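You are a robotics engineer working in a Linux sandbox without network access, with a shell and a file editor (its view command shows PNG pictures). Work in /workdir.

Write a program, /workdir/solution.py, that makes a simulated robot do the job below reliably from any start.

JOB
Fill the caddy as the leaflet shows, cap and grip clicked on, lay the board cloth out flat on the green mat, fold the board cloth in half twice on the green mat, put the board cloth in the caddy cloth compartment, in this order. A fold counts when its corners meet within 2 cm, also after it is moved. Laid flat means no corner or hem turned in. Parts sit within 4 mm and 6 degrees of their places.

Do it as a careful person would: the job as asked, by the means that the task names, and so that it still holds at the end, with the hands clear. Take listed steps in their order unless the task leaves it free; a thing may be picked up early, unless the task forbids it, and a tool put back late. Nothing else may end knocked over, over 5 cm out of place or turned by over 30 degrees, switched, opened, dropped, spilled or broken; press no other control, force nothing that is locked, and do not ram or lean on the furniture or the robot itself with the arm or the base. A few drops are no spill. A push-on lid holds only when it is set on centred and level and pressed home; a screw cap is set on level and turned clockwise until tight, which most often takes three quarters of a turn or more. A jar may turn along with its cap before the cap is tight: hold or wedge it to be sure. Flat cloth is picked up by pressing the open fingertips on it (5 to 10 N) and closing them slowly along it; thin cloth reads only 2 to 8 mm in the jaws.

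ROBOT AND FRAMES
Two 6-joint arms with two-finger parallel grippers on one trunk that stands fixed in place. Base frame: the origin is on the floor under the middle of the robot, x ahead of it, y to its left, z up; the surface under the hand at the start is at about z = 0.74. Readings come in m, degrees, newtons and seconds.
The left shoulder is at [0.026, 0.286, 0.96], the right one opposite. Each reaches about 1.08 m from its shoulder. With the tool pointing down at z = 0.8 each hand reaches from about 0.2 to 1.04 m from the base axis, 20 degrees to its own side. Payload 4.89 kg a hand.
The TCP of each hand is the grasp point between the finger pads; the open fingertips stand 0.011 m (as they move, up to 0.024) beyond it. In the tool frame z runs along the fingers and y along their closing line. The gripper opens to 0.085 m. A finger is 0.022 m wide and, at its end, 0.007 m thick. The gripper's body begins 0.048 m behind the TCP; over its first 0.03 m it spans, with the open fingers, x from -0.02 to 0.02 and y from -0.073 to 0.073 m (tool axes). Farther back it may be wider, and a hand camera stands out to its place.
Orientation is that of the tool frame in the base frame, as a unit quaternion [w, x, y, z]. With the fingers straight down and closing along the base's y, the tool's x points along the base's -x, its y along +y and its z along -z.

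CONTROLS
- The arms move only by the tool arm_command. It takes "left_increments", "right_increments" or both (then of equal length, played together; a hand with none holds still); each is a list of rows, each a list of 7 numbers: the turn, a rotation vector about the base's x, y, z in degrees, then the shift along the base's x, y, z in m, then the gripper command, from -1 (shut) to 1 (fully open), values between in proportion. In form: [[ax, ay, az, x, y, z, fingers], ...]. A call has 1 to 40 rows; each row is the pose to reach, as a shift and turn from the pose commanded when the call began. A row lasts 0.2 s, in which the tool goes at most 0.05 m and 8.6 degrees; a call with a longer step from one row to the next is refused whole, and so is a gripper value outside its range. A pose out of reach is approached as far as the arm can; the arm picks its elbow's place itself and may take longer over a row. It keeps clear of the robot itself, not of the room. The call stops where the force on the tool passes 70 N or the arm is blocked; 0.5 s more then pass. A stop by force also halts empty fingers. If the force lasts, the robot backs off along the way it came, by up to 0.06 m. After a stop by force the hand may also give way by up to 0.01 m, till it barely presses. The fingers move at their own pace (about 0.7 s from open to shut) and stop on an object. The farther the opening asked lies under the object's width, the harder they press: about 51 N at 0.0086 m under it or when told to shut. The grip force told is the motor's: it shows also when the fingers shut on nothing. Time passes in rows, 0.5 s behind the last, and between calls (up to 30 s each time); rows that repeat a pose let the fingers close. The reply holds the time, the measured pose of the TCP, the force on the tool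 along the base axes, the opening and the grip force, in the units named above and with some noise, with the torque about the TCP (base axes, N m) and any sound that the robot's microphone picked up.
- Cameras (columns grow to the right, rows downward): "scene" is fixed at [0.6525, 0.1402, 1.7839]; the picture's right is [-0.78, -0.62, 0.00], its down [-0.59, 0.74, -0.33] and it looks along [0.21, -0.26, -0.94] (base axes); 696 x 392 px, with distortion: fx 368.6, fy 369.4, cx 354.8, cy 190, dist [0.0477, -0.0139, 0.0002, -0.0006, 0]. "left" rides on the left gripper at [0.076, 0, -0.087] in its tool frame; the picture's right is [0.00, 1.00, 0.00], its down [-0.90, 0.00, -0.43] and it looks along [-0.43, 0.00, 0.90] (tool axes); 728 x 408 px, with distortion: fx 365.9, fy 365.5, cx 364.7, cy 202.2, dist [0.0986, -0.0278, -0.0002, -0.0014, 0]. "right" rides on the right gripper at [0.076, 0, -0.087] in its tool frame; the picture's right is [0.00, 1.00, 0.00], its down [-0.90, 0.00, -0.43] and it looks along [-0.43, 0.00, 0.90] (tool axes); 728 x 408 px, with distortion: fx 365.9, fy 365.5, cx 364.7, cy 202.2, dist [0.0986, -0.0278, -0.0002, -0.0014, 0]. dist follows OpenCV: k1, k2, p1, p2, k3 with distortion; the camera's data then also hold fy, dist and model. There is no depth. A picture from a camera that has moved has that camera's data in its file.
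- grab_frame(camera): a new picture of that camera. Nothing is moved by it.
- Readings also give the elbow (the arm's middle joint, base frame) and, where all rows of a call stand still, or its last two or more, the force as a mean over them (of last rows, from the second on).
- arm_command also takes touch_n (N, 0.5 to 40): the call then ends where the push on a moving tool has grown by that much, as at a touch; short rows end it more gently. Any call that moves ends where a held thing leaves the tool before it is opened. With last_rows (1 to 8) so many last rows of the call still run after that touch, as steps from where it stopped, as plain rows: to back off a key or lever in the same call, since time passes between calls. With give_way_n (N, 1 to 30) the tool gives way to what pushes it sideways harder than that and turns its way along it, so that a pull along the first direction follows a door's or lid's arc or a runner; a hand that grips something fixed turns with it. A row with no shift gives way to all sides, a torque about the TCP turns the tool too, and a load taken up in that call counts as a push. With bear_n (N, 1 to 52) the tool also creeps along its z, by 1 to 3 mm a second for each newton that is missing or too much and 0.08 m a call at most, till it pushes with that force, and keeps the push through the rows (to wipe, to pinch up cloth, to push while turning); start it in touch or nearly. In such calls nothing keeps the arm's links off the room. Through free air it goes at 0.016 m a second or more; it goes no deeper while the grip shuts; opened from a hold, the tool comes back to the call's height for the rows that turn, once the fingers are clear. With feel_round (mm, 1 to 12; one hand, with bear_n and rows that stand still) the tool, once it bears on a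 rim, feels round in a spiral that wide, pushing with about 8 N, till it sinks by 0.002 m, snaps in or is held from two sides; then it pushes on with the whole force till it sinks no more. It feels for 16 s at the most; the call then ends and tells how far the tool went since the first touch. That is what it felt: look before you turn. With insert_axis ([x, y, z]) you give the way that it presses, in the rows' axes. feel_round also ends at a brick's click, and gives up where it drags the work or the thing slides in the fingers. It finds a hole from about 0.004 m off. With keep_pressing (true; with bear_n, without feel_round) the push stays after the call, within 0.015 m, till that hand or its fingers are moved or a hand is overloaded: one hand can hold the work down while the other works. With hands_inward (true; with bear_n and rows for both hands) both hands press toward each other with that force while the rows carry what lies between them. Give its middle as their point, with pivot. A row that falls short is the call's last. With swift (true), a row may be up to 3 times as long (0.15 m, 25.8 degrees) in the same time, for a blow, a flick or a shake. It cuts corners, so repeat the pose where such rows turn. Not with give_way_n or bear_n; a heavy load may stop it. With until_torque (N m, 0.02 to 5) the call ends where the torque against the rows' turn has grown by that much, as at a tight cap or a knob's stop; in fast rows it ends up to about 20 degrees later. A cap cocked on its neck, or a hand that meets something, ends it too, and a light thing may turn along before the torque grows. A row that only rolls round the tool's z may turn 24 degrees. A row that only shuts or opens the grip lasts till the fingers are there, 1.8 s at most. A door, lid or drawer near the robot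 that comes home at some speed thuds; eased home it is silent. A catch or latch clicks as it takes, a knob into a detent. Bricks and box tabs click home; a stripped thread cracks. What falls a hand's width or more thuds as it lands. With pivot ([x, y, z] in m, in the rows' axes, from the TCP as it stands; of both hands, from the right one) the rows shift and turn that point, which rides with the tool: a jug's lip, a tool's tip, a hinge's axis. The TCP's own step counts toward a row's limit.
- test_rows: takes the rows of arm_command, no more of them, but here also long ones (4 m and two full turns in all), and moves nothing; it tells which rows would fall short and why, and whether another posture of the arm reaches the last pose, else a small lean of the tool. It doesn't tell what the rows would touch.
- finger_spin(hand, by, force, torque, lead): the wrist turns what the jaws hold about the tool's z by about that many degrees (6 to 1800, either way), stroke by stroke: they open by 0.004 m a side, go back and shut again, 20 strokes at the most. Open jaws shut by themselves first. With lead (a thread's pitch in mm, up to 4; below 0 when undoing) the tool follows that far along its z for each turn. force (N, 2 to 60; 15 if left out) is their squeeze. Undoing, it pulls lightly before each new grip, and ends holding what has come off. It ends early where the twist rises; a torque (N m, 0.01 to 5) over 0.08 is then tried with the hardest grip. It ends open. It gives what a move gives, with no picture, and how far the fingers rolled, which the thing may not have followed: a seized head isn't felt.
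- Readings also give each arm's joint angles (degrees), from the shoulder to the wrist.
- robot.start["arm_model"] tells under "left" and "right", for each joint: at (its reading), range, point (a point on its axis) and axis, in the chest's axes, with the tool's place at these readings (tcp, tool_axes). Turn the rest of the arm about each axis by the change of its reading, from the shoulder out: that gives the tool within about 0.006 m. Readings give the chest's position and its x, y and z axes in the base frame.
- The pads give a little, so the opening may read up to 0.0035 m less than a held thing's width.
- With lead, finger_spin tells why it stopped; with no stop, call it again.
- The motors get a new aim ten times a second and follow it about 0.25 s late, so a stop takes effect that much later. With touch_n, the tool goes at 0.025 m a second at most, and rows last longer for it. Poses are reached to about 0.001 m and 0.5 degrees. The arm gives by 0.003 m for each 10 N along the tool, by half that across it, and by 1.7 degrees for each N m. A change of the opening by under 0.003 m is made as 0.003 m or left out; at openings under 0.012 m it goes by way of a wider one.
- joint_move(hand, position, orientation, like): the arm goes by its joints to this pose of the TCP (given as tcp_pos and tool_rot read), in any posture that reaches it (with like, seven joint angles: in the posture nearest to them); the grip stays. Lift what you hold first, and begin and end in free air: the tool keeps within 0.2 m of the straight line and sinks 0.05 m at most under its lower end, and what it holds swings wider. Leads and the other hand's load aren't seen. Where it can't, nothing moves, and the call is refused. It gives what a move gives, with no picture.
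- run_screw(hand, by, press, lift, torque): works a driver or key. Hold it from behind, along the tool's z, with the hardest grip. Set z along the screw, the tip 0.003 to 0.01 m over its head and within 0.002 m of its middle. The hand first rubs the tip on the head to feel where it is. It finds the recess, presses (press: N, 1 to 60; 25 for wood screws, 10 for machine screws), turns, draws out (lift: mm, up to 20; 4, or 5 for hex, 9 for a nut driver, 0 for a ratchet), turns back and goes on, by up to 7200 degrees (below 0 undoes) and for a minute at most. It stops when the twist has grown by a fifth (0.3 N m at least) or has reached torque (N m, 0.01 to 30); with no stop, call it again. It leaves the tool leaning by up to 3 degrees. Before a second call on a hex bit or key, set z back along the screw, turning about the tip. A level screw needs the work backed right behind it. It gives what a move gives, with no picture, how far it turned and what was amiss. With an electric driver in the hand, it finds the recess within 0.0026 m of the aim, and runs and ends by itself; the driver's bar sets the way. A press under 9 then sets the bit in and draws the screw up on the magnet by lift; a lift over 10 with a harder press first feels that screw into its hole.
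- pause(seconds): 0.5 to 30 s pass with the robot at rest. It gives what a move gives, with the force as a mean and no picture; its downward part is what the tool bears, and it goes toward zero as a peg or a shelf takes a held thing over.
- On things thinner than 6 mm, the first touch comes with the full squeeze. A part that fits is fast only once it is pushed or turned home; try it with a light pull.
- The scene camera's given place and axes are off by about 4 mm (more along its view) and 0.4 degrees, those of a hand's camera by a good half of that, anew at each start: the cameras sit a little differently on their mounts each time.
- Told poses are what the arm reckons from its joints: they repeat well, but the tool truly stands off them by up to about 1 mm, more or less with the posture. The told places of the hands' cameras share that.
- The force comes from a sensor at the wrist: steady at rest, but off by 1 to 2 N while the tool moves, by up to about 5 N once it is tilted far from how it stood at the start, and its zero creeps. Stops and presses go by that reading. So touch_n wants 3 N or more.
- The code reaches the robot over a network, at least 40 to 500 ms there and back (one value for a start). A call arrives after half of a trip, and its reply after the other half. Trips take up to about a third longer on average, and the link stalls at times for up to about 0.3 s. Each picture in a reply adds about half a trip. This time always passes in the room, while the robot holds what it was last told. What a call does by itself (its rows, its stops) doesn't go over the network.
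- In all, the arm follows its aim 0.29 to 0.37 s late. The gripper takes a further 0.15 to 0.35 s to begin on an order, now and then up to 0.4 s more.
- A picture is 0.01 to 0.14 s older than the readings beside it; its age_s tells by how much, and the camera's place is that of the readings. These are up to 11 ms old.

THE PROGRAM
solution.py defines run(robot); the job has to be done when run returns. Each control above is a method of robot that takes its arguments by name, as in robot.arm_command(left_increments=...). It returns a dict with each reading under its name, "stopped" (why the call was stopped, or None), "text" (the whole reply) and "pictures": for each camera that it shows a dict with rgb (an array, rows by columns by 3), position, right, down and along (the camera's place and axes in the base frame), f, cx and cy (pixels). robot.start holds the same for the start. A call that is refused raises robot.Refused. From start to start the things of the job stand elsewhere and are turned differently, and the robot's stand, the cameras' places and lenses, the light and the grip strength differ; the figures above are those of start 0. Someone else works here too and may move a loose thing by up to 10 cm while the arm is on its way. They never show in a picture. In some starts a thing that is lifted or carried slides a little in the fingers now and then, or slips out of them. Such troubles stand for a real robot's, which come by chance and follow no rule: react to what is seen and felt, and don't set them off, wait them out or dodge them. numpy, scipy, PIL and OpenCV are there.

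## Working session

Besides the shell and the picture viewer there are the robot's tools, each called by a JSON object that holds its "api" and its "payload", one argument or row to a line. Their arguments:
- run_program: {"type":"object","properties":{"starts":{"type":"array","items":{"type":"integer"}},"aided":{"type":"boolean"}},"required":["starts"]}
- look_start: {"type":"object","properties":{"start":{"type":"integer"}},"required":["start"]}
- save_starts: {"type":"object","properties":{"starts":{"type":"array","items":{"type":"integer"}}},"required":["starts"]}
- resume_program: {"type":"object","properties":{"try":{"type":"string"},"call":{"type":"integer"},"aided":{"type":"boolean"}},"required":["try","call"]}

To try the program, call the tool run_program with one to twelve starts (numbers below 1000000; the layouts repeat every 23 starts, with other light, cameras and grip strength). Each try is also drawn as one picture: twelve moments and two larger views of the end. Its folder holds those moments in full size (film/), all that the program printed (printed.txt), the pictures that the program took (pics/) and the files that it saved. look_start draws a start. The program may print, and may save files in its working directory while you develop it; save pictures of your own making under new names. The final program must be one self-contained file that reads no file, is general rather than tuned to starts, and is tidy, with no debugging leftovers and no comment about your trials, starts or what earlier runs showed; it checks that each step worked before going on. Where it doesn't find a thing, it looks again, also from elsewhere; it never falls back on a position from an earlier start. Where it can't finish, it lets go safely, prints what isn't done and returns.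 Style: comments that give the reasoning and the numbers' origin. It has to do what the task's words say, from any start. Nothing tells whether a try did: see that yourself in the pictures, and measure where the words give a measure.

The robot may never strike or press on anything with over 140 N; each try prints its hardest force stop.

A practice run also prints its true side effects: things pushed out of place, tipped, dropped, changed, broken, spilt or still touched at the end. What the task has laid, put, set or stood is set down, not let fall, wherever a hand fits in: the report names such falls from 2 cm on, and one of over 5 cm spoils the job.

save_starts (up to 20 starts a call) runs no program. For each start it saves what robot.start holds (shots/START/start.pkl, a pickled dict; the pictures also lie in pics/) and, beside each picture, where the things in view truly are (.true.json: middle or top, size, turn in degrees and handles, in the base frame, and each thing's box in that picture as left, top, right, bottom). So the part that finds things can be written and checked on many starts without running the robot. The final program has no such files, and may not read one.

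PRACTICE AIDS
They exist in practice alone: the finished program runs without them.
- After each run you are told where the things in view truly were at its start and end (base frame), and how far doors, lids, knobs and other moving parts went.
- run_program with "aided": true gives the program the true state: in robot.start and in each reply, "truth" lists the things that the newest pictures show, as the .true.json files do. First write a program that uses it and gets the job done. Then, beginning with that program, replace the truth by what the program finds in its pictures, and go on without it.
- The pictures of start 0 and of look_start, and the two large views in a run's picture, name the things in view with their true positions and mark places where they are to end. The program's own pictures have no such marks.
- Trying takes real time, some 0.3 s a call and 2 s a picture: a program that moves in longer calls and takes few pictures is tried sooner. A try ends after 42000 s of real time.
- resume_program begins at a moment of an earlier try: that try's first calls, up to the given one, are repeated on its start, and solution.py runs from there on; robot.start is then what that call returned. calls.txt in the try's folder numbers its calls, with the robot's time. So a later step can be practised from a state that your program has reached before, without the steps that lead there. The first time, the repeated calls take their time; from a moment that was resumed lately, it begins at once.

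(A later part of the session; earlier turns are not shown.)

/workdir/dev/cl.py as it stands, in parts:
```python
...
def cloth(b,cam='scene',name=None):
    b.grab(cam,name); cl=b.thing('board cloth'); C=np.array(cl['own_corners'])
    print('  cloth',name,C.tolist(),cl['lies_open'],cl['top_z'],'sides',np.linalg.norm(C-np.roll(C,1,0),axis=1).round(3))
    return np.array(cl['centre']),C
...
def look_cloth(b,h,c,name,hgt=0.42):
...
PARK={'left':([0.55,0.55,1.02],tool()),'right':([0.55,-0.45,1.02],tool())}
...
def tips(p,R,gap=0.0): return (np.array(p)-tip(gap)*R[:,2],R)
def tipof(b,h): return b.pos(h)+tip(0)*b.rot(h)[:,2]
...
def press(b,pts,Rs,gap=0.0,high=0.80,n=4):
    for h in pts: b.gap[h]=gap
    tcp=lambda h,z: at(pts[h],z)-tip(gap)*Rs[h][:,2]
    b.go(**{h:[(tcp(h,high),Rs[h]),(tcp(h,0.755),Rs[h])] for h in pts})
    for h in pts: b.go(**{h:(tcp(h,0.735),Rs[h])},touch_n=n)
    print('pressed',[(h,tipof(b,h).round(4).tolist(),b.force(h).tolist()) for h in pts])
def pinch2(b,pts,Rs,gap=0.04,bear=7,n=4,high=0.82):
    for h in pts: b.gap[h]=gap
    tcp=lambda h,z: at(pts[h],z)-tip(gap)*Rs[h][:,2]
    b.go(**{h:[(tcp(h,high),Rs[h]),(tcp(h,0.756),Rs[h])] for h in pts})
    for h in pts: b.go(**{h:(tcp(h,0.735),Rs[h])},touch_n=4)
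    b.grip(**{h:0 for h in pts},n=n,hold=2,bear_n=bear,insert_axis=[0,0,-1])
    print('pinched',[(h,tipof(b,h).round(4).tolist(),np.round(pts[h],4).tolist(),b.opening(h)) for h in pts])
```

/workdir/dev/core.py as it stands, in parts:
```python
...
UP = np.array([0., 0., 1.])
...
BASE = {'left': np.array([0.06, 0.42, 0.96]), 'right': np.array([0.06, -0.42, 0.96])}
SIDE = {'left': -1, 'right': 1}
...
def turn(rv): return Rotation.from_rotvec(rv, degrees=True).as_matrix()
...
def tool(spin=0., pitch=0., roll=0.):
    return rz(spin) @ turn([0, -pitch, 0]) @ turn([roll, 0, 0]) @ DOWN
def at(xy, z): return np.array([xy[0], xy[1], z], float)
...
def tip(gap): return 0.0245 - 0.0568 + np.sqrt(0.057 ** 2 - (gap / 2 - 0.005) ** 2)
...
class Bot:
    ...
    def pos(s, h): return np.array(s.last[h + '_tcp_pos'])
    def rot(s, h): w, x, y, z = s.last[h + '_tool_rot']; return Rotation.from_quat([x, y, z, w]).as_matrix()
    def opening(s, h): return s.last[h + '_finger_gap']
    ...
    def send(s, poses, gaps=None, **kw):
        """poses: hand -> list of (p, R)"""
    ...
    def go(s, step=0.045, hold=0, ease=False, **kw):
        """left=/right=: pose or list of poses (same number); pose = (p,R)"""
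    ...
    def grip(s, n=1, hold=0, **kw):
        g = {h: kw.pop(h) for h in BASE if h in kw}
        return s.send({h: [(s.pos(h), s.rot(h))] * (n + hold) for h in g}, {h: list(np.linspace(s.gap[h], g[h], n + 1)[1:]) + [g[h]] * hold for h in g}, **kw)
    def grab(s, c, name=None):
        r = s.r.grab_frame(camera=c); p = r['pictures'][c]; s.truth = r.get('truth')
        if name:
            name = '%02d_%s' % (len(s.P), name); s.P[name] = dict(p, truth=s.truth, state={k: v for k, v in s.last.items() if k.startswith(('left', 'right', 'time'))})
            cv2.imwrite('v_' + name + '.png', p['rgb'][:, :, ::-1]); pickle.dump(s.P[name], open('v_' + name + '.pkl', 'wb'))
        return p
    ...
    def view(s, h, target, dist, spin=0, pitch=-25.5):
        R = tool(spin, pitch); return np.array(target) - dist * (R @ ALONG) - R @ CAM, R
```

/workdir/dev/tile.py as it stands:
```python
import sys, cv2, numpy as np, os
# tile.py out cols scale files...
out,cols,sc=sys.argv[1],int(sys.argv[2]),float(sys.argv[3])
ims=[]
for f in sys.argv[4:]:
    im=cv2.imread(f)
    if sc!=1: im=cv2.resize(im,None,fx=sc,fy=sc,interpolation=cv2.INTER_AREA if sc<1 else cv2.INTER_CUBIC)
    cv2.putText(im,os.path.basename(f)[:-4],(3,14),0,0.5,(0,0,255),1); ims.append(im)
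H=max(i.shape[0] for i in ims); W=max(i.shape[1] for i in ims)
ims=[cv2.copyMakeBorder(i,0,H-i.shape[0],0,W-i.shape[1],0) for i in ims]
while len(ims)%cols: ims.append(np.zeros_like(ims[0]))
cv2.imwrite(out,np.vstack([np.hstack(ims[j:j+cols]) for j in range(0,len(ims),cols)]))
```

View /tmp/a.png

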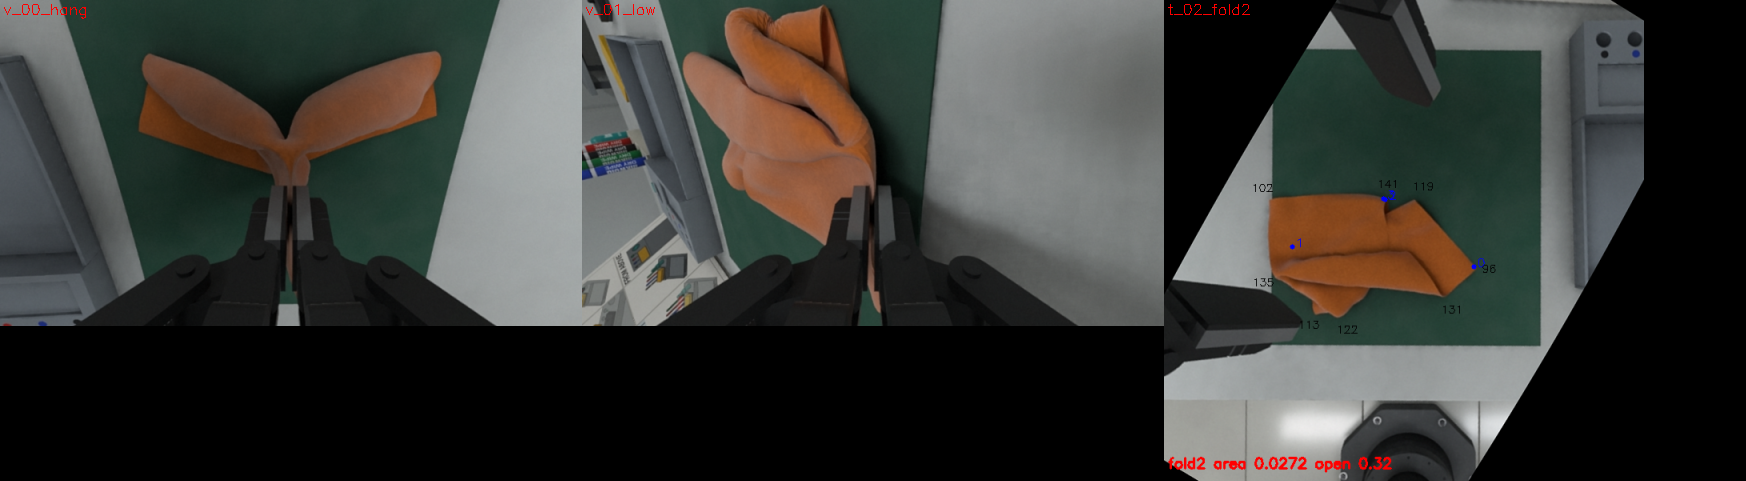

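```bash
cd /workdir; cat > dev/e11.py <<'E'
def trial(b,h,q,spin,gap,bear,n,name,lean=0):
    R=tool(spin,lean)
    b.gap[h]=gap; b.go(**{h:(at(q,0.82),R)})
    pinch2(b,{h:np.array(q)},{h:R},gap=gap,bear=bear,n=n,high=0.79)
    print('   ',name,'opening',b.opening(h))
    b.grab(h,name)
    p=b.pos(h); n=5
    b.send({h:[(p+[0,0,-0.003*(min(k,n)/n)**2],R) for k in range(1,n+3)]},{h:[gap*min(k,n)/n for k in range(1,n+3)]})
    b.go(**{h:(b.pos(h)+[0,0,0.06],None)})
def run(robot):
    b=Bot(robot); h='left'
    b.go(left=([0.76,0.1,0.9],tool(0)))
    trial(b,h,[0.76,0.10],0,0.06,25,5,'f25g60')
    trial(b,h,[0.76,-0.07],0,0.06,3,5,'f3g60')
    trial(b,h,[0.828,0.015],0,0.06,10,1,'hem_fast')
    trial(b,h,[0.695,0.015],0,0.05,8,5,'crease')
    trial(b,h,[0.79,0.147],0,0.06,10,5,'end')
    trial(b,h,[0.79,-0.115],0,0.06,20,5,'end20')
E
cat dev/core.py dev/cl.py dev/e11.py > solution.py
```

```text
(no output)
```

{"api": "resume_program", "payload": {
  "try": "016_start9",
  "call": 74,
  "aided": true
}}

```text
start 9: the program ran to its end; ended at 349 s after 43 calls; force stops 0; side effects: none; picture: runs/018_start9/film.png
truly, at the start (base frame, m): kit caddy middle [0.881, -0.304, 0.758], turned -89.0 degrees; kit pen middle [0.945, -0.528, 0.812], turned -90.0 degrees; kit pen middle [0.945, -0.436, 0.812], turned -90.0 degrees; kit pen middle [0.945, -0.574, 0.812], turned -90.0 degrees; kit pen middle [0.945, -0.482, 0.812], turned -90.0 degrees; cleaner bottle middle [0.956, -0.623, 0.798], turned 35.0 degrees; eraser pad middle [0.653, -0.49, 0.751], turned -156.0 degrees; spray cap middle [1.027, -0.49, 0.755], turned 69.0 degrees; eraser grip middle [0.789, -0.506, 0.751], turned -138.0 degrees; board cloth middle [0.882, 0.263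, 0.758], its own corners [[0.772, 0.229, 0.742], [0.879, 0.228, 0.741], [0.927, 0.386, 0.745], [0.921, 0.161, 0.743]], 30% lying open; green mat top [0.835, 0.008, 0.742], turned -90.0 degrees; caddy cloth compartment top [0.829, -0.305, 0.744], turned -89.0 degrees
truly, at the end (base frame, m): kit caddy middle [0.881, -0.304, 0.758], turned -89.0 degrees; kit pen middle [0.945, -0.528, 0.812], turned -90.0 degrees; kit pen middle [0.945, -0.436, 0.812], turned -90.0 degrees; kit pen middle [0.945, -0.574, 0.812], turned -90.0 degrees; kit pen middle [0.945, -0.482, 0.812], turned -90.0 degrees; cleaner bottle middle [0.956, -0.623, 0.798], turned 35.0 degrees; eraser pad middle [0.653, -0.49, 0.751], turned -156.0 degrees; spray cap middle [1.027, -0.49, 0.755], turned 69.0 degrees; eraser grip middle [0.789, -0.506, 0.751], turned -138.0 degrees; board cloth middle [0.764, 0.017, 0.747], its own corners [[0.812, -0.13, 0.743], [0.817, 0.155, 0.754], [0.843, 0.142, 0.754], [0.817, -0.124, 0.743]], 46% lying open; green mat top [0.835, 0.008, 0.742], turned -90.0 degrees; caddy cloth compartment top [0.829, -0.305, 0.744], turned -89.0 degrees; leaflet middle [1.171, -0.261, 0.873], turned -93.0 degrees
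pinched [('left', [0.7621, 0.0992, 0.7425], [0.76, 0.1], 0.0032)]
    f25g60 opening 0.0032
   ! 248.0 stopped in row 2 (left hand): the held thing left the tool; the commanded pose is now the measured one
pinched [('left', [0.7606, -0.0704, 0.7433], [0.76, -0.07], 0.0032)]
    f3g60 opening 0.0032
pinched [('left', [0.8294, 0.0141, 0.7431], [0.828, 0.015], 0.0024)]
    hem_fast opening 0.0024
pinched [('left', [0.6967, 0.0151, 0.7434], [0.695, 0.015], 0.0024)]
    crease opening 0.0024
pinched [('left', [0.7917, 0.1478, 0.7451], [0.79, 0.147], 0.0064)]
    end opening 0.0064
pinched [('left', [0.7918, -0.1117, 0.7427], [0.79, -0.115], 0.0044)]
    end20 opening 0.0044
```

```bash
cd /workdir; python3 dev/tile.py /tmp/a.png 3 0.75 runs/018_start9/v_0*.png
```

```text
(no output)
```

View /tmp/a.png

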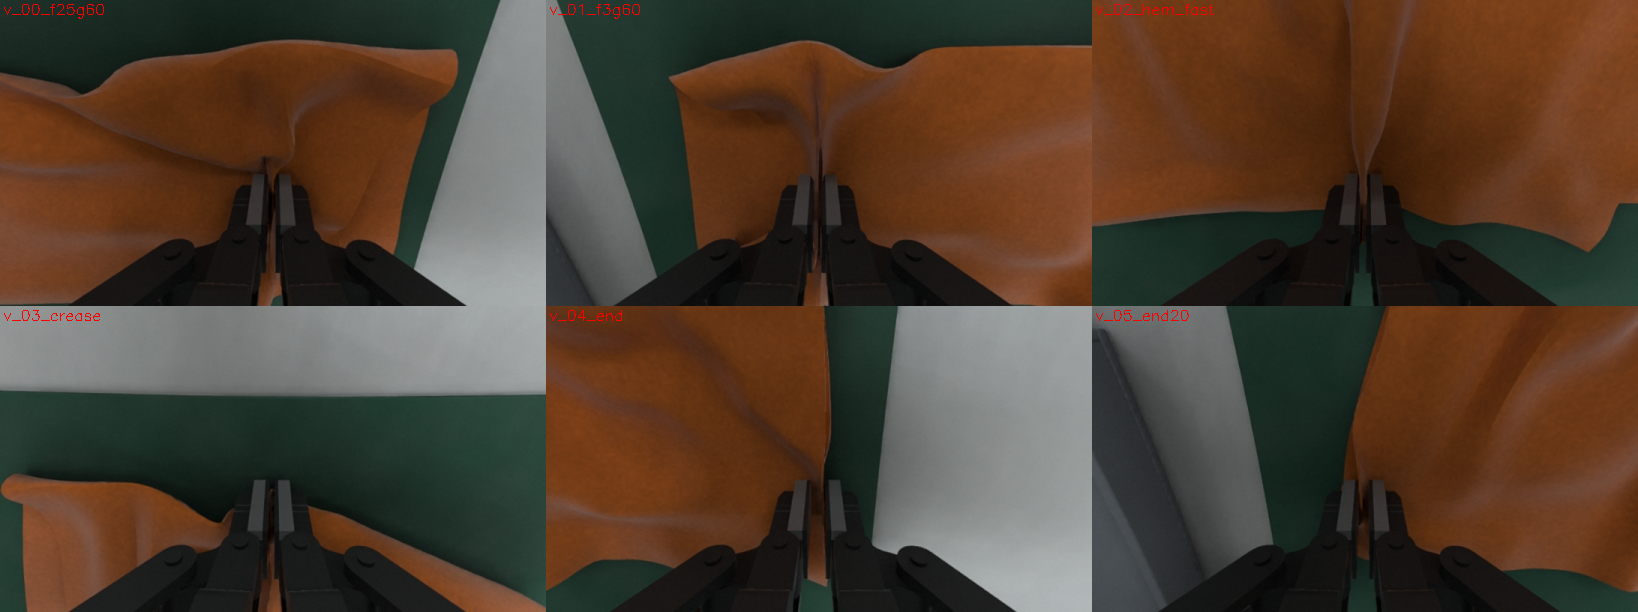

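```bash
cd /workdir; cat >> dev/cl.py <<'E'
def edge_pinch(b,pts,inward,Rs,take=0.028,gap=0.04,n=8,bear=8,tilt=3):
    # pts: points on the edge; inward: unit xy
    m=at(inward,0); ax=np.cross(m,UP); Rs={h:turn(ax*tilt)@R for h,R in Rs.items()}
    for h in pts: b.gap[h]=gap
    tcp=lambda h,z: at(pts[h],z)+m*(take-gap/2)-tip(gap)*Rs[h][:,2]
    b.go(**{h:[(tcp(h,0.80),Rs[h]),(tcp(h,0.756),Rs[h])] for h in pts})
    for h in pts: b.go(**{h:(tcp(h,0.735),Rs[h])},touch_n=4)
    f=[min(k,n)/n for k in range(1,n+3)]
    b.send({h:[(b.pos(h)+m*gap/2*t*0.9,Rs[h]) for t in f] for h in pts},{h:[gap*(1-t) for t in f] for h in pts},bear_n=bear,insert_axis=[0,0,-1])
    print('edge pinched',[(h,tipof(b,h).round(4).tolist(),b.opening(h)) for h in pts])
def side_view(b,h,target,name,spin=0,pitch=55,dist=0.2):
    b.gap[h]=0.085
    b.go(**{h:b.view(h,target,dist,spin,pitch)}); return cloth(b,h,name)
E
cat > dev/e10.py <<'E'
def run(robot):
    b=Bot(robot); y0=0.008; h='left'
    c,C=cloth(b)
    q=np.array([C[:,0].mean()-0.065,C[1:3,1].mean()-0.004]); yr=C[[0,3],1].mean()
    b.go(left=(at(q,0.9),tool(0)),right=([0.6,-0.2,0.95],tool(0)))
    b.gap['right']=0.085; b.go(right=b.view('right',[0.76,0.03,0.78],0.33,30,15))
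    edge_pinch(b,{h:q},[0,-1],{h:tool(0)})
    pose=lambda y,z,tilt=0: tips([q[0],y,z],turn([tilt,0,0])@tool(0))
    y=tipof(b,h)[1]; ym=(q[1]+yr)/2
    cloth(b,'left','pinched')
    b.go(left=[pose(y-0.02,0.80),pose(ym+0.01,0.86,0)],step=0.02,hold=2)
    cloth(b,'right','hang')
    b.go(left=[pose(ym-0.07,0.83,15),pose(yr+0.03,0.775,30),pose(yr+0.022,0.757,35)],step=0.02,hold=1)
    cloth(b,'left','low')
    b.grip(left=0.02,n=2)
    cloth(b,'left','open')
    b.go(left=[(b.pos(h)+[0,-0.04,0.005],None),(b.pos(h)+[0,-0.05,0.12],None)],step=0.02)
    b.go(right=PARK['right'])
    T=look_cloth(b,'left',[0.78,y0],'fold2'); print(T.C.tolist())
E
cat dev/core.py dev/cl.py dev/e10.py > solution.py
```

```text
(no output)
```

{"api": "resume_program", "payload": {
  "try": "016_start9",
  "call": 74,
  "aided": true
}}

```text
start 9: the program ran to its end; ended at 248 s after 17 calls; force stops 0; side effects: none; picture: runs/019_start9/film.png
truly, at the start (base frame, m): kit caddy middle [0.881, -0.304, 0.758], turned -89.0 degrees; kit pen middle [0.945, -0.528, 0.812], turned -90.0 degrees; kit pen middle [0.945, -0.436, 0.812], turned -90.0 degrees; kit pen middle [0.945, -0.574, 0.812], turned -90.0 degrees; kit pen middle [0.945, -0.482, 0.812], turned -90.0 degrees; cleaner bottle middle [0.956, -0.623, 0.798], turned 35.0 degrees; eraser pad middle [0.653, -0.49, 0.751], turned -156.0 degrees; spray cap middle [1.027, -0.49, 0.755], turned 69.0 degrees; eraser grip middle [0.789, -0.506, 0.751], turned -138.0 degrees; board cloth middle [0.882, 0.263, 0.758], its own corners [[0.772, 0.229, 0.742], [0.879, 0.228, 0.741], [0.927, 0.386, 0.745], [0.921, 0.161, 0.743]], 30% lying open; green mat top [0.835, 0.008, 0.742], turned -90.0 degrees;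 caddy cloth compartment top [0.829, -0.305, 0.744], turned -89.0 degrees
truly, at the end (base frame, m): kit caddy middle [0.881, -0.304, 0.758], turned -89.0 degrees; kit pen middle [0.945, -0.528, 0.812], turned -90.0 degrees; kit pen middle [0.945, -0.436, 0.812], turned -90.0 degrees; kit pen middle [0.945, -0.574, 0.812], turned -90.0 degrees; kit pen middle [0.945, -0.482, 0.812], turned -90.0 degrees; cleaner bottle middle [0.956, -0.623, 0.798], turned 35.0 degrees; eraser pad middle [0.653, -0.49, 0.751], turned -156.0 degrees; spray cap middle [1.027, -0.49, 0.755], turned 69.0 degrees; eraser grip middle [0.789, -0.506, 0.751], turned -138.0 degrees; board cloth middle [0.767, -0.007, 0.747], its own corners [[0.835, -0.137, 0.743], [0.826, 0.15, 0.764], [0.818, -0.059, 0.752], [0.83, -0.124, 0.745]], 44% lying open; green mat top [0.835, 0.008, 0.742], turned -90.0 degrees; caddy cloth compartment top [0.829, -0.305, 0.744], turned -89.0 degrees
  cloth None [[0.835, -0.137, 0.743], [0.833, 0.161, 0.743], [0.831, 0.167, 0.747], [0.831, -0.13, 0.745]] 0.52 0.751 sides [0.008 0.298 0.007 0.297]
edge pinched [('left', [0.7687, 0.1351, 0.7426], 0.0024)]
  cloth pinched [[0.835, -0.137, 0.743], [0.824, 0.156, 0.743], [0.816, 0.169, 0.743], [0.83, -0.124, 0.745]] 0.51 0.76 sides [0.014 0.293 0.015 0.293]
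  cloth hang [[0.835, -0.137, 0.743], [0.828, 0.157, 0.754], [0.802, 0.061, 0.865], [0.83, -0.124, 0.745]] 0.42 0.873 sides [0.014 0.294 0.149 0.222]
   ! 234.8 left hand out of reach, approached as far as the arm can: row 2 (row 2: the arm would meet the other arm; short by 0.017 m and 3.0 degrees)
  cloth low [[0.835, -0.137, 0.743], [0.839, 0.136, 0.767], [0.809, 0.04, 0.86], [0.83, -0.124, 0.745]] 0.4 0.867 sides [0.014 0.274 0.137 0.201]
  cloth open [[0.835, -0.137, 0.743], [0.826, 0.15, 0.764], [0.818, -0.059, 0.752], [0.83, -0.124, 0.745]] 0.44 0.777 sides [0.014 0.288 0.209 0.066]
   ! 240.0 left hand out of reach, approached as far as the arm can: row 1 (row 1: the arm would meet the other arm; short by 0.013 m and 0.0 degrees)
   fold2 area 0.0367 open 0.44 top 0.777 sides [0.014 0.288 0.209 0.066]
[[0.835, -0.137, 0.743], [0.826, 0.15, 0.764], [0.818, -0.059, 0.752], [0.83, -0.124, 0.745]]
```

```bash
cd /workdir; python3 dev/tile.py /tmp/a.png 2 0.9 runs/019_start9/v_00*.png runs/019_start9/v_01*.png
```

```text
(no output)
```

View /tmp/a.png

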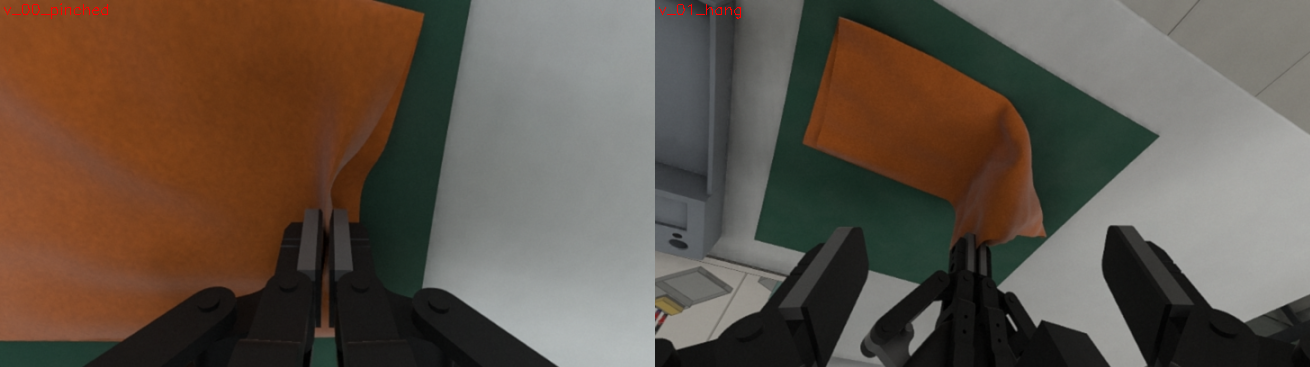

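```bash
cd /workdir; tail -10 runs/016_start9/calls.txt; cat > dev/e11.py <<'E'
def trial(b,h,q,spin,gap,bear,n,name,lean=0,roll=0):
    R=tool(spin,lean,roll)
    b.gap[h]=gap; b.go(**{h:(at(q,0.80),R)})
    pinch2(b,{h:np.array(q)},{h:R},gap=gap,bear=bear,n=n,high=0.79)
    b.go(**{h:(b.pos(h)+[0,0,0.015],None)},hold=1)
    print('   ',name,'opening',b.opening(h))
    b.grab(h,name)
    b.grip(**{h:0.03})
    b.go(**{h:(b.pos(h)+[0,0,0.06],None)})
def run(robot):
    b=Bot(robot); h='left'
    w=np.linalg.norm(tipof(b,'left')-tipof(b,'right')); yc=0.2
    pose=lambda h,x,z,tilt=0: tips([x,yc-SIDE[h]*w/2,z],turn([0,-tilt,0])@tool(SIDE[h]*90,10))
    b.go(**{h:pose(h,0.87,0.90) for h in BASE},step=0.02,hold=2)
    b.go(**{h:[pose(h,0.87,0.885,10),pose(h,0.80,0.825,20),pose(h,0.73,0.77,40),pose(h,0.70,0.753,45)] for h in BASE},step=0.02,hold=1)
    b.grip(left=0.025,right=0.025,n=2)
    b.go(**{h:[(b.pos(h)-0.04*b.rot(h)[:,2],None),(b.pos(h)+[-0.03,0,0.12],None)] for h in BASE})
    b.go(right=PARK['right'],left=([0.76,0.2,0.9],tool(0)))
    c,C=cloth(b)
    trial(b,h,[0.80,C[0,1]+0.02],0,0.07,10,6,'mat_edge_sym70')
    trial(b,h,[0.80,C[1,1]-0.045],0,0.05,8,5,'table_top')
E
cat dev/core.py dev/cl.py dev/e11.py > solution.py
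```

```text
65 184.2 s arm_command
66 187.6 s arm_command
67 188.1 s grab_frame
68 192.4 s arm_command
69 194.7 s arm_command
70 196.7 s arm_command
71 201.8 s arm_command
72 210.1 s arm_command
73 212.2 s arm_command
74 212.7 s grab_frame
```

{"api": "resume_program", "payload": {
  "try": "016_start9",
  "call": 67,
  "aided": true
}}

```text
start 9: the program ran to its end; ended at 241 s after 22 calls; force stops 0; side effects: none; picture: runs/020_start9/film.png
truly, at the start (base frame, m): kit caddy middle [0.881, -0.304, 0.758], turned -89.0 degrees; kit pen middle [0.945, -0.528, 0.812], turned -90.0 degrees; kit pen middle [0.945, -0.436, 0.812], turned -90.0 degrees; kit pen middle [0.945, -0.574, 0.812], turned -90.0 degrees; kit pen middle [0.945, -0.482, 0.812], turned -90.0 degrees; cleaner bottle middle [0.956, -0.623, 0.798], turned 35.0 degrees; eraser pad middle [0.653, -0.49, 0.751], turned -156.0 degrees; spray cap middle [1.027, -0.49, 0.755], turned 69.0 degrees; eraser grip middle [0.789, -0.506, 0.751], turned -138.0 degrees; board cloth middle [0.882, 0.263, 0.758], its own corners [[0.772, 0.229, 0.742], [0.879, 0.228, 0.741], [0.927, 0.386, 0.745], [0.921, 0.161, 0.743]], 30% lying open; green mat top [0.835, 0.008, 0.742], turned -90.0 degrees; caddy cloth compartment top [0.829, -0.305, 0.744], turned -89.0 degrees
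truly, at the end (base frame, m): kit caddy middle [0.881, -0.304, 0.758], turned -89.0 degrees; kit pen middle [0.945, -0.528, 0.812], turned -90.0 degrees; kit pen middle [0.945, -0.436, 0.812], turned -90.0 degrees; kit pen middle [0.945, -0.574, 0.812], turned -90.0 degrees; kit pen middle [0.945, -0.482, 0.812], turned -90.0 degrees; cleaner bottle middle [0.956, -0.623, 0.798], turned 35.0 degrees; eraser pad middle [0.653, -0.49, 0.751], turned -156.0 degrees; spray cap middle [1.027, -0.49, 0.755], turned 69.0 degrees; eraser grip middle [0.789, -0.506, 0.751], turned -138.0 degrees; board cloth middle [0.775, 0.196, 0.744], its own corners [[0.836, 0.052, 0.746], [0.838, 0.342, 0.741], [0.865, 0.331, 0.744], [0.831, 0.041, 0.743]], 51% lying open; green mat top [0.835, 0.008, 0.742], turned -90.0 degrees; caddy cloth compartment top [0.829, -0.305, 0.744], turned -89.0 degrees
   ! 191.5 right hand out of reach, approached as far as the arm can: row 9 (row 9: joint 3 at its end (1 is at the shoulder); short by 0.02 m and 0.0 degrees)
  cloth None [[0.834, 0.05, 0.743], [0.827, 0.345, 0.742], [0.828, 0.349, 0.745], [0.83, 0.056, 0.745]] 0.5 0.752 sides [0.007 0.295 0.005 0.293]
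pinched [('left', [0.8017, 0.0728, 0.7426], [0.8, 0.07], 0.0032)]
    mat_edge_sym70 opening 0.0032
pinched [('left', [0.8008, 0.3008, 0.7406], [0.8, 0.3], 0.004)]
    table_top opening 0.004
```

```bash
cd /workdir; python3 dev/tile.py /tmp/a.png 2 1 runs/020_start9/v_0*.png;  tail -16 runs/020_start9/calls.txt | head -4
```

```text
74 208.9 s arm_command
75 210.4 s arm_command
76 212.5 s arm_command
77 216.9 s arm_command
```

View /tmp/a.png

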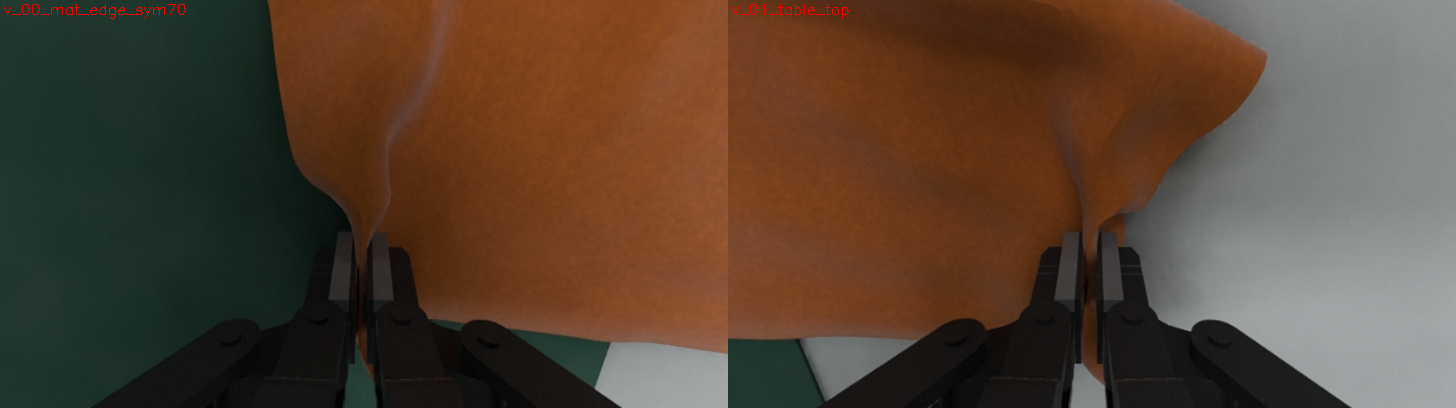

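```bash
cd /workdir; cat > dev/e11.py <<'E'
def trial(b,h,q,spin,gap,bear,n,name,lean=0,roll=0,inward=1):
    R=tool(spin,lean,roll)
    b.gap[h]=gap; b.go(**{h:(at(q,0.80),R)})
    pinch2(b,{h:np.array(q)},{h:R},gap=gap,bear=bear,n=n,high=0.79)
    p=b.pos(h)
    b.go(**{h:(p+[0,0.015*inward,0.07],None)},hold=1,step=0.02)
    print('   ',name,'opening',b.opening(h))
    cloth(b,h,name)
    b.go(**{h:(p+[0,0,0.004],None)},step=0.02)
    b.grip(**{h:0.03})
    b.go(**{h:(b.pos(h)+[0,0,0.06],None)})
def run(robot):
    b=Bot(robot); h='left'
    b.go(right=PARK['right'],left=([0.76,0.2,0.9],tool(0)))
    c,C=cloth(b)
    trial(b,h,[0.80,C[0,1]+0.02],0,0.07,10,6,'mat_edge_sym70')
    trial(b,h,[0.80,C[1,1]-0.045],0,0.05,8,5,'table_top',inward=-1)
E
cat dev/core.py dev/cl.py dev/e11.py > solution.py; sed -n 68,75p runs/020_start9/calls.txt
```

```text
68 191.5 s arm_command
69 195.9 s arm_command
70 198.0 s arm_command
71 200.0 s arm_command
72 205.7 s arm_command
73 206.1 s grab_frame
74 208.9 s arm_command
75 210.4 s arm_command
```

{"api": "resume_program", "payload": {
  "try": "020_start9",
  "call": 71,
  "aided": true
}}

```text
start 9: the program ran to its end; ended at 245 s after 20 calls; force stops 0; side effects: none; picture: runs/021_start9/film.png
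truly, at the start (base frame, m): kit caddy middle [0.881, -0.304, 0.758], turned -89.0 degrees; kit pen middle [0.945, -0.528, 0.812], turned -90.0 degrees; kit pen middle [0.945, -0.436, 0.812], turned -90.0 degrees; kit pen middle [0.945, -0.574, 0.812], turned -90.0 degrees; kit pen middle [0.945, -0.482, 0.812], turned -90.0 degrees; cleaner bottle middle [0.956, -0.623, 0.798], turned 35.0 degrees; eraser pad middle [0.653, -0.49, 0.751], turned -156.0 degrees; spray cap middle [1.027, -0.49, 0.755], turned 69.0 degrees; eraser grip middle [0.789, -0.506, 0.751], turned -138.0 degrees; board cloth middle [0.882, 0.263, 0.758], its own corners [[0.772, 0.229, 0.742], [0.879, 0.228, 0.741], [0.927, 0.386, 0.745], [0.921, 0.161, 0.743]], 30% lying open; green mat top [0.835, 0.008, 0.742], turned -90.0 degrees; caddy cloth compartment top [0.829, -0.305, 0.744], turned -89.0 degrees
truly, at the end (base frame, m): kit caddy middle [0.881, -0.304, 0.758], turned -89.0 degrees; kit pen middle [0.945, -0.528, 0.812], turned -90.0 degrees; kit pen middle [0.945, -0.436, 0.812], turned -90.0 degrees; kit pen middle [0.945, -0.574, 0.812], turned -90.0 degrees; kit pen middle [0.945, -0.482, 0.812], turned -90.0 degrees; cleaner bottle middle [0.956, -0.623, 0.798], turned 35.0 degrees; eraser pad middle [0.653, -0.49, 0.751], turned -156.0 degrees; spray cap middle [1.027, -0.49, 0.755], turned 69.0 degrees; eraser grip middle [0.789, -0.506, 0.751], turned -138.0 degrees; board cloth middle [0.782, 0.193, 0.746], its own corners [[0.837, 0.051, 0.743], [0.834, 0.345, 0.741], [0.884, 0.316, 0.748], [0.829, 0.042, 0.743]], 49% lying open; green mat top [0.835, 0.008, 0.742], turned -90.0 degrees; caddy cloth compartment top [0.829, -0.305, 0.744], turned -89.0 degrees
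  cloth None [[0.834, 0.05, 0.743], [0.827, 0.345, 0.742], [0.828, 0.349, 0.745], [0.83, 0.056, 0.745]] 0.5 0.752 sides [0.007 0.295 0.005 0.293]
pinched [('left', [0.8018, 0.0725, 0.7429], [0.8, 0.07], 0.0032)]
    mat_edge_sym70 opening 0.0028
  cloth mat_edge_sym70 [[0.823, 0.069, 0.809], [0.835, 0.329, 0.742], [0.885, 0.292, 0.744], [0.826, 0.08, 0.827]] 0.45 0.841 sides [0.021 0.269 0.062 0.235]
pinched [('left', [0.8006, 0.3, 0.7406], [0.8, 0.3], 0.0032)]
    table_top opening 0.0032
  cloth table_top [[0.837, 0.051, 0.743], [0.832, 0.296, 0.794], [0.88, 0.269, 0.831], [0.829, 0.042, 0.743]] 0.42 0.833 sides [0.012 0.25  0.066 0.249]
```

```bash
cd /workdir; cat > dev/e11.py <<'E'
def trial(b,h,q,inward,spin,name,**kw):
    R=tool(spin); m=at(inward,0)
    b.go(**{h:(at(q,0.83),R)})
    edge_pinch(b,{h:np.array(q)},inward,{h:R},**kw)
    p=b.pos(h)
    b.go(**{h:(p+[0,0,0.04],None)},hold=1,step=0.02)
    print('   ',name,'opening',b.opening(h))
    cloth(b,h,name)
    b.go(**{h:(p+[0,0,0.004],None)},step=0.02)
    b.grip(**{h:0.02})
    b.go(**{h:(b.pos(h)+[0,0,0.06],None)})
def run(robot):
    b=Bot(robot); h='left'
    b.go(left=([0.76,0.1,0.9],tool(0)))
    c,C=cloth(b)
    trial(b,h,[0.805,0.161],[0,-1],0,'take45',take=0.045,gap=0.06,tilt=0,bear=10)
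    trial(b,h,[0.805,-0.131],[0,1],0,'take30',take=0.03,gap=0.045,tilt=0,bear=10)
E
cat dev/core.py dev/cl.py dev/e11.py > solution.py
```

```text
(no output)
```

{"api": "resume_program", "payload": {
  "try": "016_start9",
  "call": 74,
  "aided": true
}}

```text
start 9: the program ran to its end; ended at 251 s after 20 calls; force stops 0; side effects: none; picture: runs/022_start9/film.png
truly, at the start (base frame, m): kit caddy middle [0.881, -0.304, 0.758], turned -89.0 degrees; kit pen middle [0.945, -0.528, 0.812], turned -90.0 degrees; kit pen middle [0.945, -0.436, 0.812], turned -90.0 degrees; kit pen middle [0.945, -0.574, 0.812], turned -90.0 degrees; kit pen middle [0.945, -0.482, 0.812], turned -90.0 degrees; cleaner bottle middle [0.956, -0.623, 0.798], turned 35.0 degrees; eraser pad middle [0.653, -0.49, 0.751], turned -156.0 degrees; spray cap middle [1.027, -0.49, 0.755], turned 69.0 degrees; eraser grip middle [0.789, -0.506, 0.751], turned -138.0 degrees; board cloth middle [0.882, 0.263, 0.758], its own corners [[0.772, 0.229, 0.742], [0.879, 0.228, 0.741], [0.927, 0.386, 0.745], [0.921, 0.161, 0.743]], 30% lying open; green mat top [0.835, 0.008, 0.742], turned -90.0 degrees; caddy cloth compartment top [0.829, -0.305, 0.744], turned -89.0 degrees
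truly, at the end (base frame, m): kit caddy middle [0.881, -0.304, 0.758], turned -89.0 degrees; kit pen middle [0.945, -0.528, 0.812], turned -90.0 degrees; kit pen middle [0.945, -0.436, 0.812], turned -90.0 degrees; kit pen middle [0.945, -0.574, 0.812], turned -90.0 degrees; kit pen middle [0.945, -0.482, 0.812], turned -90.0 degrees; cleaner bottle middle [0.956, -0.623, 0.798], turned 35.0 degrees; eraser pad middle [0.653, -0.49, 0.751], turned -156.0 degrees; spray cap middle [1.027, -0.49, 0.755], turned 69.0 degrees; eraser grip middle [0.789, -0.506, 0.751], turned -138.0 degrees; board cloth middle [0.768, 0.013, 0.745], its own corners [[0.835, -0.137, 0.743], [0.833, 0.155, 0.747], [0.833, 0.157, 0.748], [0.835, -0.13, 0.747]], 51% lying open; green mat top [0.835, 0.008, 0.742], turned -90.0 degrees; caddy cloth compartment top [0.829, -0.305, 0.744], turned -89.0 degrees; leaflet middle [1.171, -0.261, 0.873], turned -93.0 degrees
  cloth None [[0.835, -0.137, 0.743], [0.833, 0.161, 0.743], [0.831, 0.167, 0.747], [0.831, -0.13, 0.745]] 0.52 0.751 sides [0.008 0.298 0.007 0.297]
edge pinched [('left', [0.8061, 0.1212, 0.7428], 0.0024)]
    take45 opening 0.002
  cloth take45 [[0.835, -0.137, 0.743], [0.831, 0.154, 0.754], [0.826, 0.119, 0.795], [0.833, -0.123, 0.745]] 0.51 0.808 sides [0.014 0.291 0.054 0.247]
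   ! 237.1 left hand out of reach, approached as far as the arm can: row 6 (row 6: joint 3 at its end (1 is at the shoulder); short by 0.012 m and 0.0 degrees)
edge pinched [('left', [0.805, -0.1058, 0.7432], 0.008)]
   ! 245.2 stopped in row 4 (left hand): the held thing left the tool; the commanded pose is now the measured one
    take30 opening 0.0
  cloth take30 [[0.835, -0.137, 0.743], [0.833, 0.155, 0.747], [0.833, 0.157, 0.748], [0.838, -0.129, 0.75]] 0.5 0.759 sides [0.011 0.292 0.002 0.286]
```

```bash
cd /workdir; cat > dev/e11.py <<'E'
def run(robot):
    b=Bot(robot); h='left'; R=tool(0)
    b.go(left=([0.76,0.1,0.9],R))
    c,C=cloth(b); y=C[:,1].mean(); xh=C[:2,0].mean()
    press(b,{h:[xh-0.02,y]},{h:R},gap=0.04)
    b.go(left=(b.pos(h)+[-0.01,0,-0.001],None),step=0.004)
    b.go(left=(b.pos(h)+[0,0,0.015],None)); cloth(b,h,'lip')
    pinch2(b,{h:np.array([xh-0.009,y])},{h:R},gap=0.05,bear=8,high=0.76)
    b.go(left=(b.pos(h)+[-0.005,0,0.03],None),step=0.01,hold=1); cloth(b,h,'up')
    b.go(left=(b.pos(h)+[0,0,-0.01],None),step=0.01)
    b.grip(left=0.06,n=2)
    b.go(left=([0.76,y,0.87],R)); cloth(b,h,'tent')
    b.go(left=tips([0.768,y,0.747],R,0.06),step=0.02)
    b.grip(left=0,n=4,hold=2); print(b.opening(h))
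    cloth(b,h,'regrip')
    pose=lambda y,z,tilt=0: tips([0.768,y,z],turn([tilt,0,0])@R)
    b.go(left=pose(y,0.90),step=0.02,hold=2)
    cloth(b,'left','hang')
    b.go(left=[pose(y,0.885,-10),pose(y+0.07,0.825,-20),pose(y+0.12,0.775,-40),pose(y+0.145,0.756,-45)],step=0.02,hold=1)
    cloth(b,'left','low')
    b.grip(left=0.03,n=2)
    b.go(left=[(b.pos(h)-0.04*b.rot(h)[:,2],None),(b.pos(h)+[0,0.03,0.12],None)])
    T=look_cloth(b,'left',[0.78,0.01],'fold2'); print(T.C.tolist())
E
cat dev/core.py dev/cl.py dev/e11.py > solution.py
```

```text
(no output)
```

{"api": "resume_program", "payload": {
  "try": "016_start9",
  "call": 74,
  "aided": true
}}

```text
start 9: the program ran to its end; ended at 280 s after 27 calls; force stops 0; side effects: none; picture: runs/023_start9/film.png
truly, at the start (base frame, m): kit caddy middle [0.881, -0.304, 0.758], turned -89.0 degrees; kit pen middle [0.945, -0.528, 0.812], turned -90.0 degrees; kit pen middle [0.945, -0.436, 0.812], turned -90.0 degrees; kit pen middle [0.945, -0.574, 0.812], turned -90.0 degrees; kit pen middle [0.945, -0.482, 0.812], turned -90.0 degrees; cleaner bottle middle [0.956, -0.623, 0.798], turned 35.0 degrees; eraser pad middle [0.653, -0.49, 0.751], turned -156.0 degrees; spray cap middle [1.027, -0.49, 0.755], turned 69.0 degrees; eraser grip middle [0.789, -0.506, 0.751], turned -138.0 degrees; board cloth middle [0.882, 0.263, 0.758], its own corners [[0.772, 0.229, 0.742], [0.879, 0.228, 0.741], [0.927, 0.386, 0.745], [0.921, 0.161, 0.743]], 30% lying open; green mat top [0.835, 0.008, 0.742], turned -90.0 degrees; caddy cloth compartment top [0.829, -0.305, 0.744], turned -89.0 degrees
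truly, at the end (base frame, m): kit caddy middle [0.881, -0.304, 0.758], turned -89.0 degrees; kit pen middle [0.945, -0.528, 0.812], turned -90.0 degrees; kit pen middle [0.945, -0.436, 0.812], turned -90.0 degrees; kit pen middle [0.945, -0.574, 0.812], turned -90.0 degrees; kit pen middle [0.945, -0.482, 0.812], turned -90.0 degrees; cleaner bottle middle [0.956, -0.623, 0.798], turned 35.0 degrees; eraser pad middle [0.653, -0.49, 0.751], turned -156.0 degrees; spray cap middle [1.027, -0.49, 0.755], turned 69.0 degrees; eraser grip middle [0.789, -0.506, 0.751], turned -138.0 degrees; board cloth middle [0.776, 0.089, 0.753], its own corners [[0.898, -0.029, 0.747], [0.779, 0.16, 0.743], [0.827, 0.043, 0.743], [0.842, 0.071, 0.743]], 31% lying open; green mat top [0.835, 0.008, 0.742], turned -90.0 degrees; caddy cloth compartment top [0.829, -0.305, 0.744], turned -89.0 degrees
  cloth None [[0.835, -0.137, 0.743], [0.833, 0.161, 0.743], [0.831, 0.167, 0.747], [0.831, -0.13, 0.745]] 0.52 0.751 sides [0.008 0.298 0.007 0.297]
pressed [('left', [0.8139, 0.0157, 0.7419], [-0.3, 0.3, 1.6])]
  cloth lip [[0.835, -0.137, 0.743], [0.833, 0.161, 0.744], [0.831, 0.163, 0.747], [0.83, -0.127, 0.745]] 0.52 0.762 sides [0.011 0.298 0.004 0.29 ]
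pinched [('left', [0.8258, 0.0149, 0.7432], [0.825, 0.0152], 0.0048)]
  cloth up [[0.835, -0.137, 0.743], [0.833, 0.161, 0.744], [0.845, 0.141, 0.745], [0.844, -0.095, 0.743]] 0.51 0.785 sides [0.043 0.298 0.023 0.236]
  cloth tent [[0.835, -0.137, 0.743], [0.833, 0.161, 0.744], [0.844, 0.141, 0.746], [0.843, -0.095, 0.743]] 0.51 0.773 sides [0.043 0.298 0.023 0.236]
0.002
  cloth regrip [[0.835, -0.137, 0.743], [0.833, 0.161, 0.744], [0.846, 0.12, 0.765], [0.841, -0.079, 0.743]] 0.46 0.775 sides [0.058 0.298 0.048 0.2  ]
  cloth hang [[0.801, -0.13, 0.743], [0.779, 0.16, 0.743], [0.83, 0.031, 0.782], [0.828, -0.008, 0.806]] 0.24 0.927 sides [0.14  0.291 0.144 0.046]
  cloth low [[0.897, -0.029, 0.747], [0.779, 0.16, 0.744], [0.827, 0.043, 0.743], [0.842, 0.071, 0.743]] 0.29 0.793 sides [0.114 0.223 0.126 0.032]
   fold2 area 0.0264 open 0.31 top 0.78 sides [0.115 0.223 0.126 0.032]
[[0.898, -0.029, 0.747], [0.779, 0.16, 0.743], [0.827, 0.043, 0.743], [0.842, 0.071, 0.743]]
```

```bash
cd /workdir; python3 dev/tile.py /tmp/a.png 3 0.75 runs/023_start9/v_0[0-2]*.png
```

```text
(no output)
```

View /tmp/a.png

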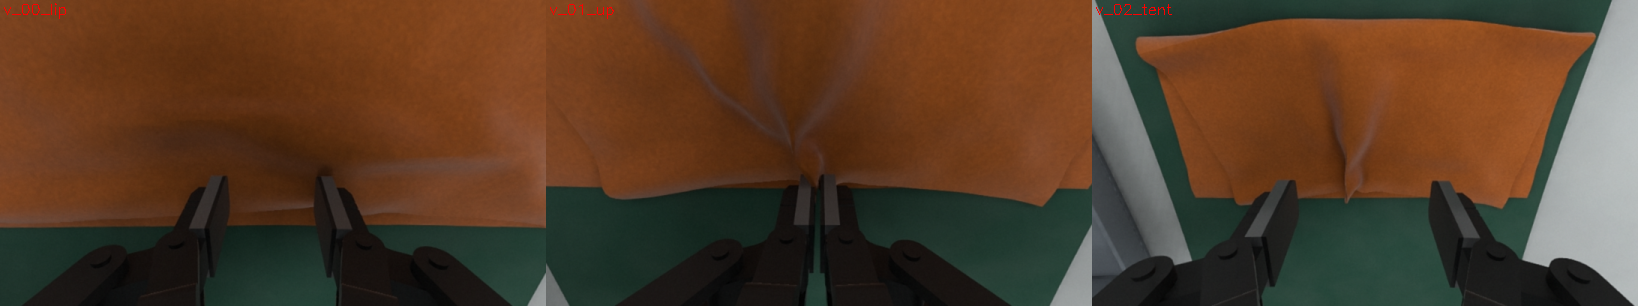

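```bash
cd /workdir; cat > dev/e11.py <<'E'
def run(robot):
    b=Bot(robot); h='left'; R=tool(0)
    b.go(right=PARK['right'],left=([0.76,0.25,0.9],tool(0)))
    c,C=cloth(b)
    pinch2(b,{h:np.array([0.80,0.29])},{h:R},gap=0.045,bear=8,n=5,high=0.79)
    cloth(b,h,'pinched')
    b.go(left=(b.pos(h)+[0,-0.01,0.05],None),hold=1,step=0.02)
    cloth(b,h,'up')
E
cat dev/core.py dev/cl.py dev/e11.py > solution.py
```

```text
(no output)
```

{"api": "resume_program", "payload": {
  "try": "020_start9",
  "call": 71,
  "aided": true
}}

```text
start 9: the program ran to its end; ended at 222 s after 8 calls; force stops 0; side effects: care cloth is still touched; picture: runs/024_start9/film.png
truly, at the start (base frame, m): kit caddy middle [0.881, -0.304, 0.758], turned -89.0 degrees; kit pen middle [0.945, -0.528, 0.812], turned -90.0 degrees; kit pen middle [0.945, -0.436, 0.812], turned -90.0 degrees; kit pen middle [0.945, -0.574, 0.812], turned -90.0 degrees; kit pen middle [0.945, -0.482, 0.812], turned -90.0 degrees; cleaner bottle middle [0.956, -0.623, 0.798], turned 35.0 degrees; eraser pad middle [0.653, -0.49, 0.751], turned -156.0 degrees; spray cap middle [1.027, -0.49, 0.755], turned 69.0 degrees; eraser grip middle [0.789, -0.506, 0.751], turned -138.0 degrees; board cloth middle [0.882, 0.263, 0.758], its own corners [[0.772, 0.229, 0.742], [0.879, 0.228, 0.741], [0.927, 0.386, 0.745], [0.921, 0.161, 0.743]], 30% lying open; green mat top [0.835, 0.008, 0.742], turned -90.0 degrees; caddy cloth compartment top [0.829, -0.305, 0.744], turned -89.0 degrees
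truly, at the end (base frame, m): kit caddy middle [0.881, -0.304, 0.758], turned -89.0 degrees; kit pen middle [0.945, -0.528, 0.812], turned -90.0 degrees; kit pen middle [0.945, -0.436, 0.812], turned -90.0 degrees; kit pen middle [0.945, -0.574, 0.812], turned -90.0 degrees; kit pen middle [0.945, -0.482, 0.812], turned -90.0 degrees; cleaner bottle middle [0.956, -0.623, 0.798], turned 35.0 degrees; eraser pad middle [0.653, -0.49, 0.751], turned -156.0 degrees; spray cap middle [1.027, -0.49, 0.755], turned 69.0 degrees; eraser grip middle [0.789, -0.506, 0.751], turned -138.0 degrees; board cloth middle [0.767, 0.207, 0.751], its own corners [[0.839, 0.066, 0.743], [0.841, 0.303, 0.752], [0.843, 0.305, 0.773], [0.835, 0.072, 0.745]], 46% lying open; green mat top [0.835, 0.008, 0.742], turned -90.0 degrees; caddy cloth compartment top [0.829, -0.305, 0.744], turned -89.0 degrees
  cloth None [[0.834, 0.05, 0.743], [0.827, 0.345, 0.742], [0.828, 0.349, 0.745], [0.83, 0.056, 0.745]] 0.5 0.752 sides [0.007 0.295 0.005 0.293]
pinched [('left', [0.8009, 0.2893, 0.7411], [0.8, 0.29], 0.0084)]
  cloth pinched [[0.839, 0.066, 0.743], [0.835, 0.322, 0.742], [0.835, 0.323, 0.755], [0.835, 0.072, 0.745]] 0.48 0.756 sides [0.007 0.256 0.013 0.251]
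  cloth up [[0.839, 0.066, 0.743], [0.841, 0.303, 0.752], [0.843, 0.305, 0.773], [0.835, 0.072, 0.745]] 0.46 0.804 sides [0.007 0.237 0.021 0.235]
```

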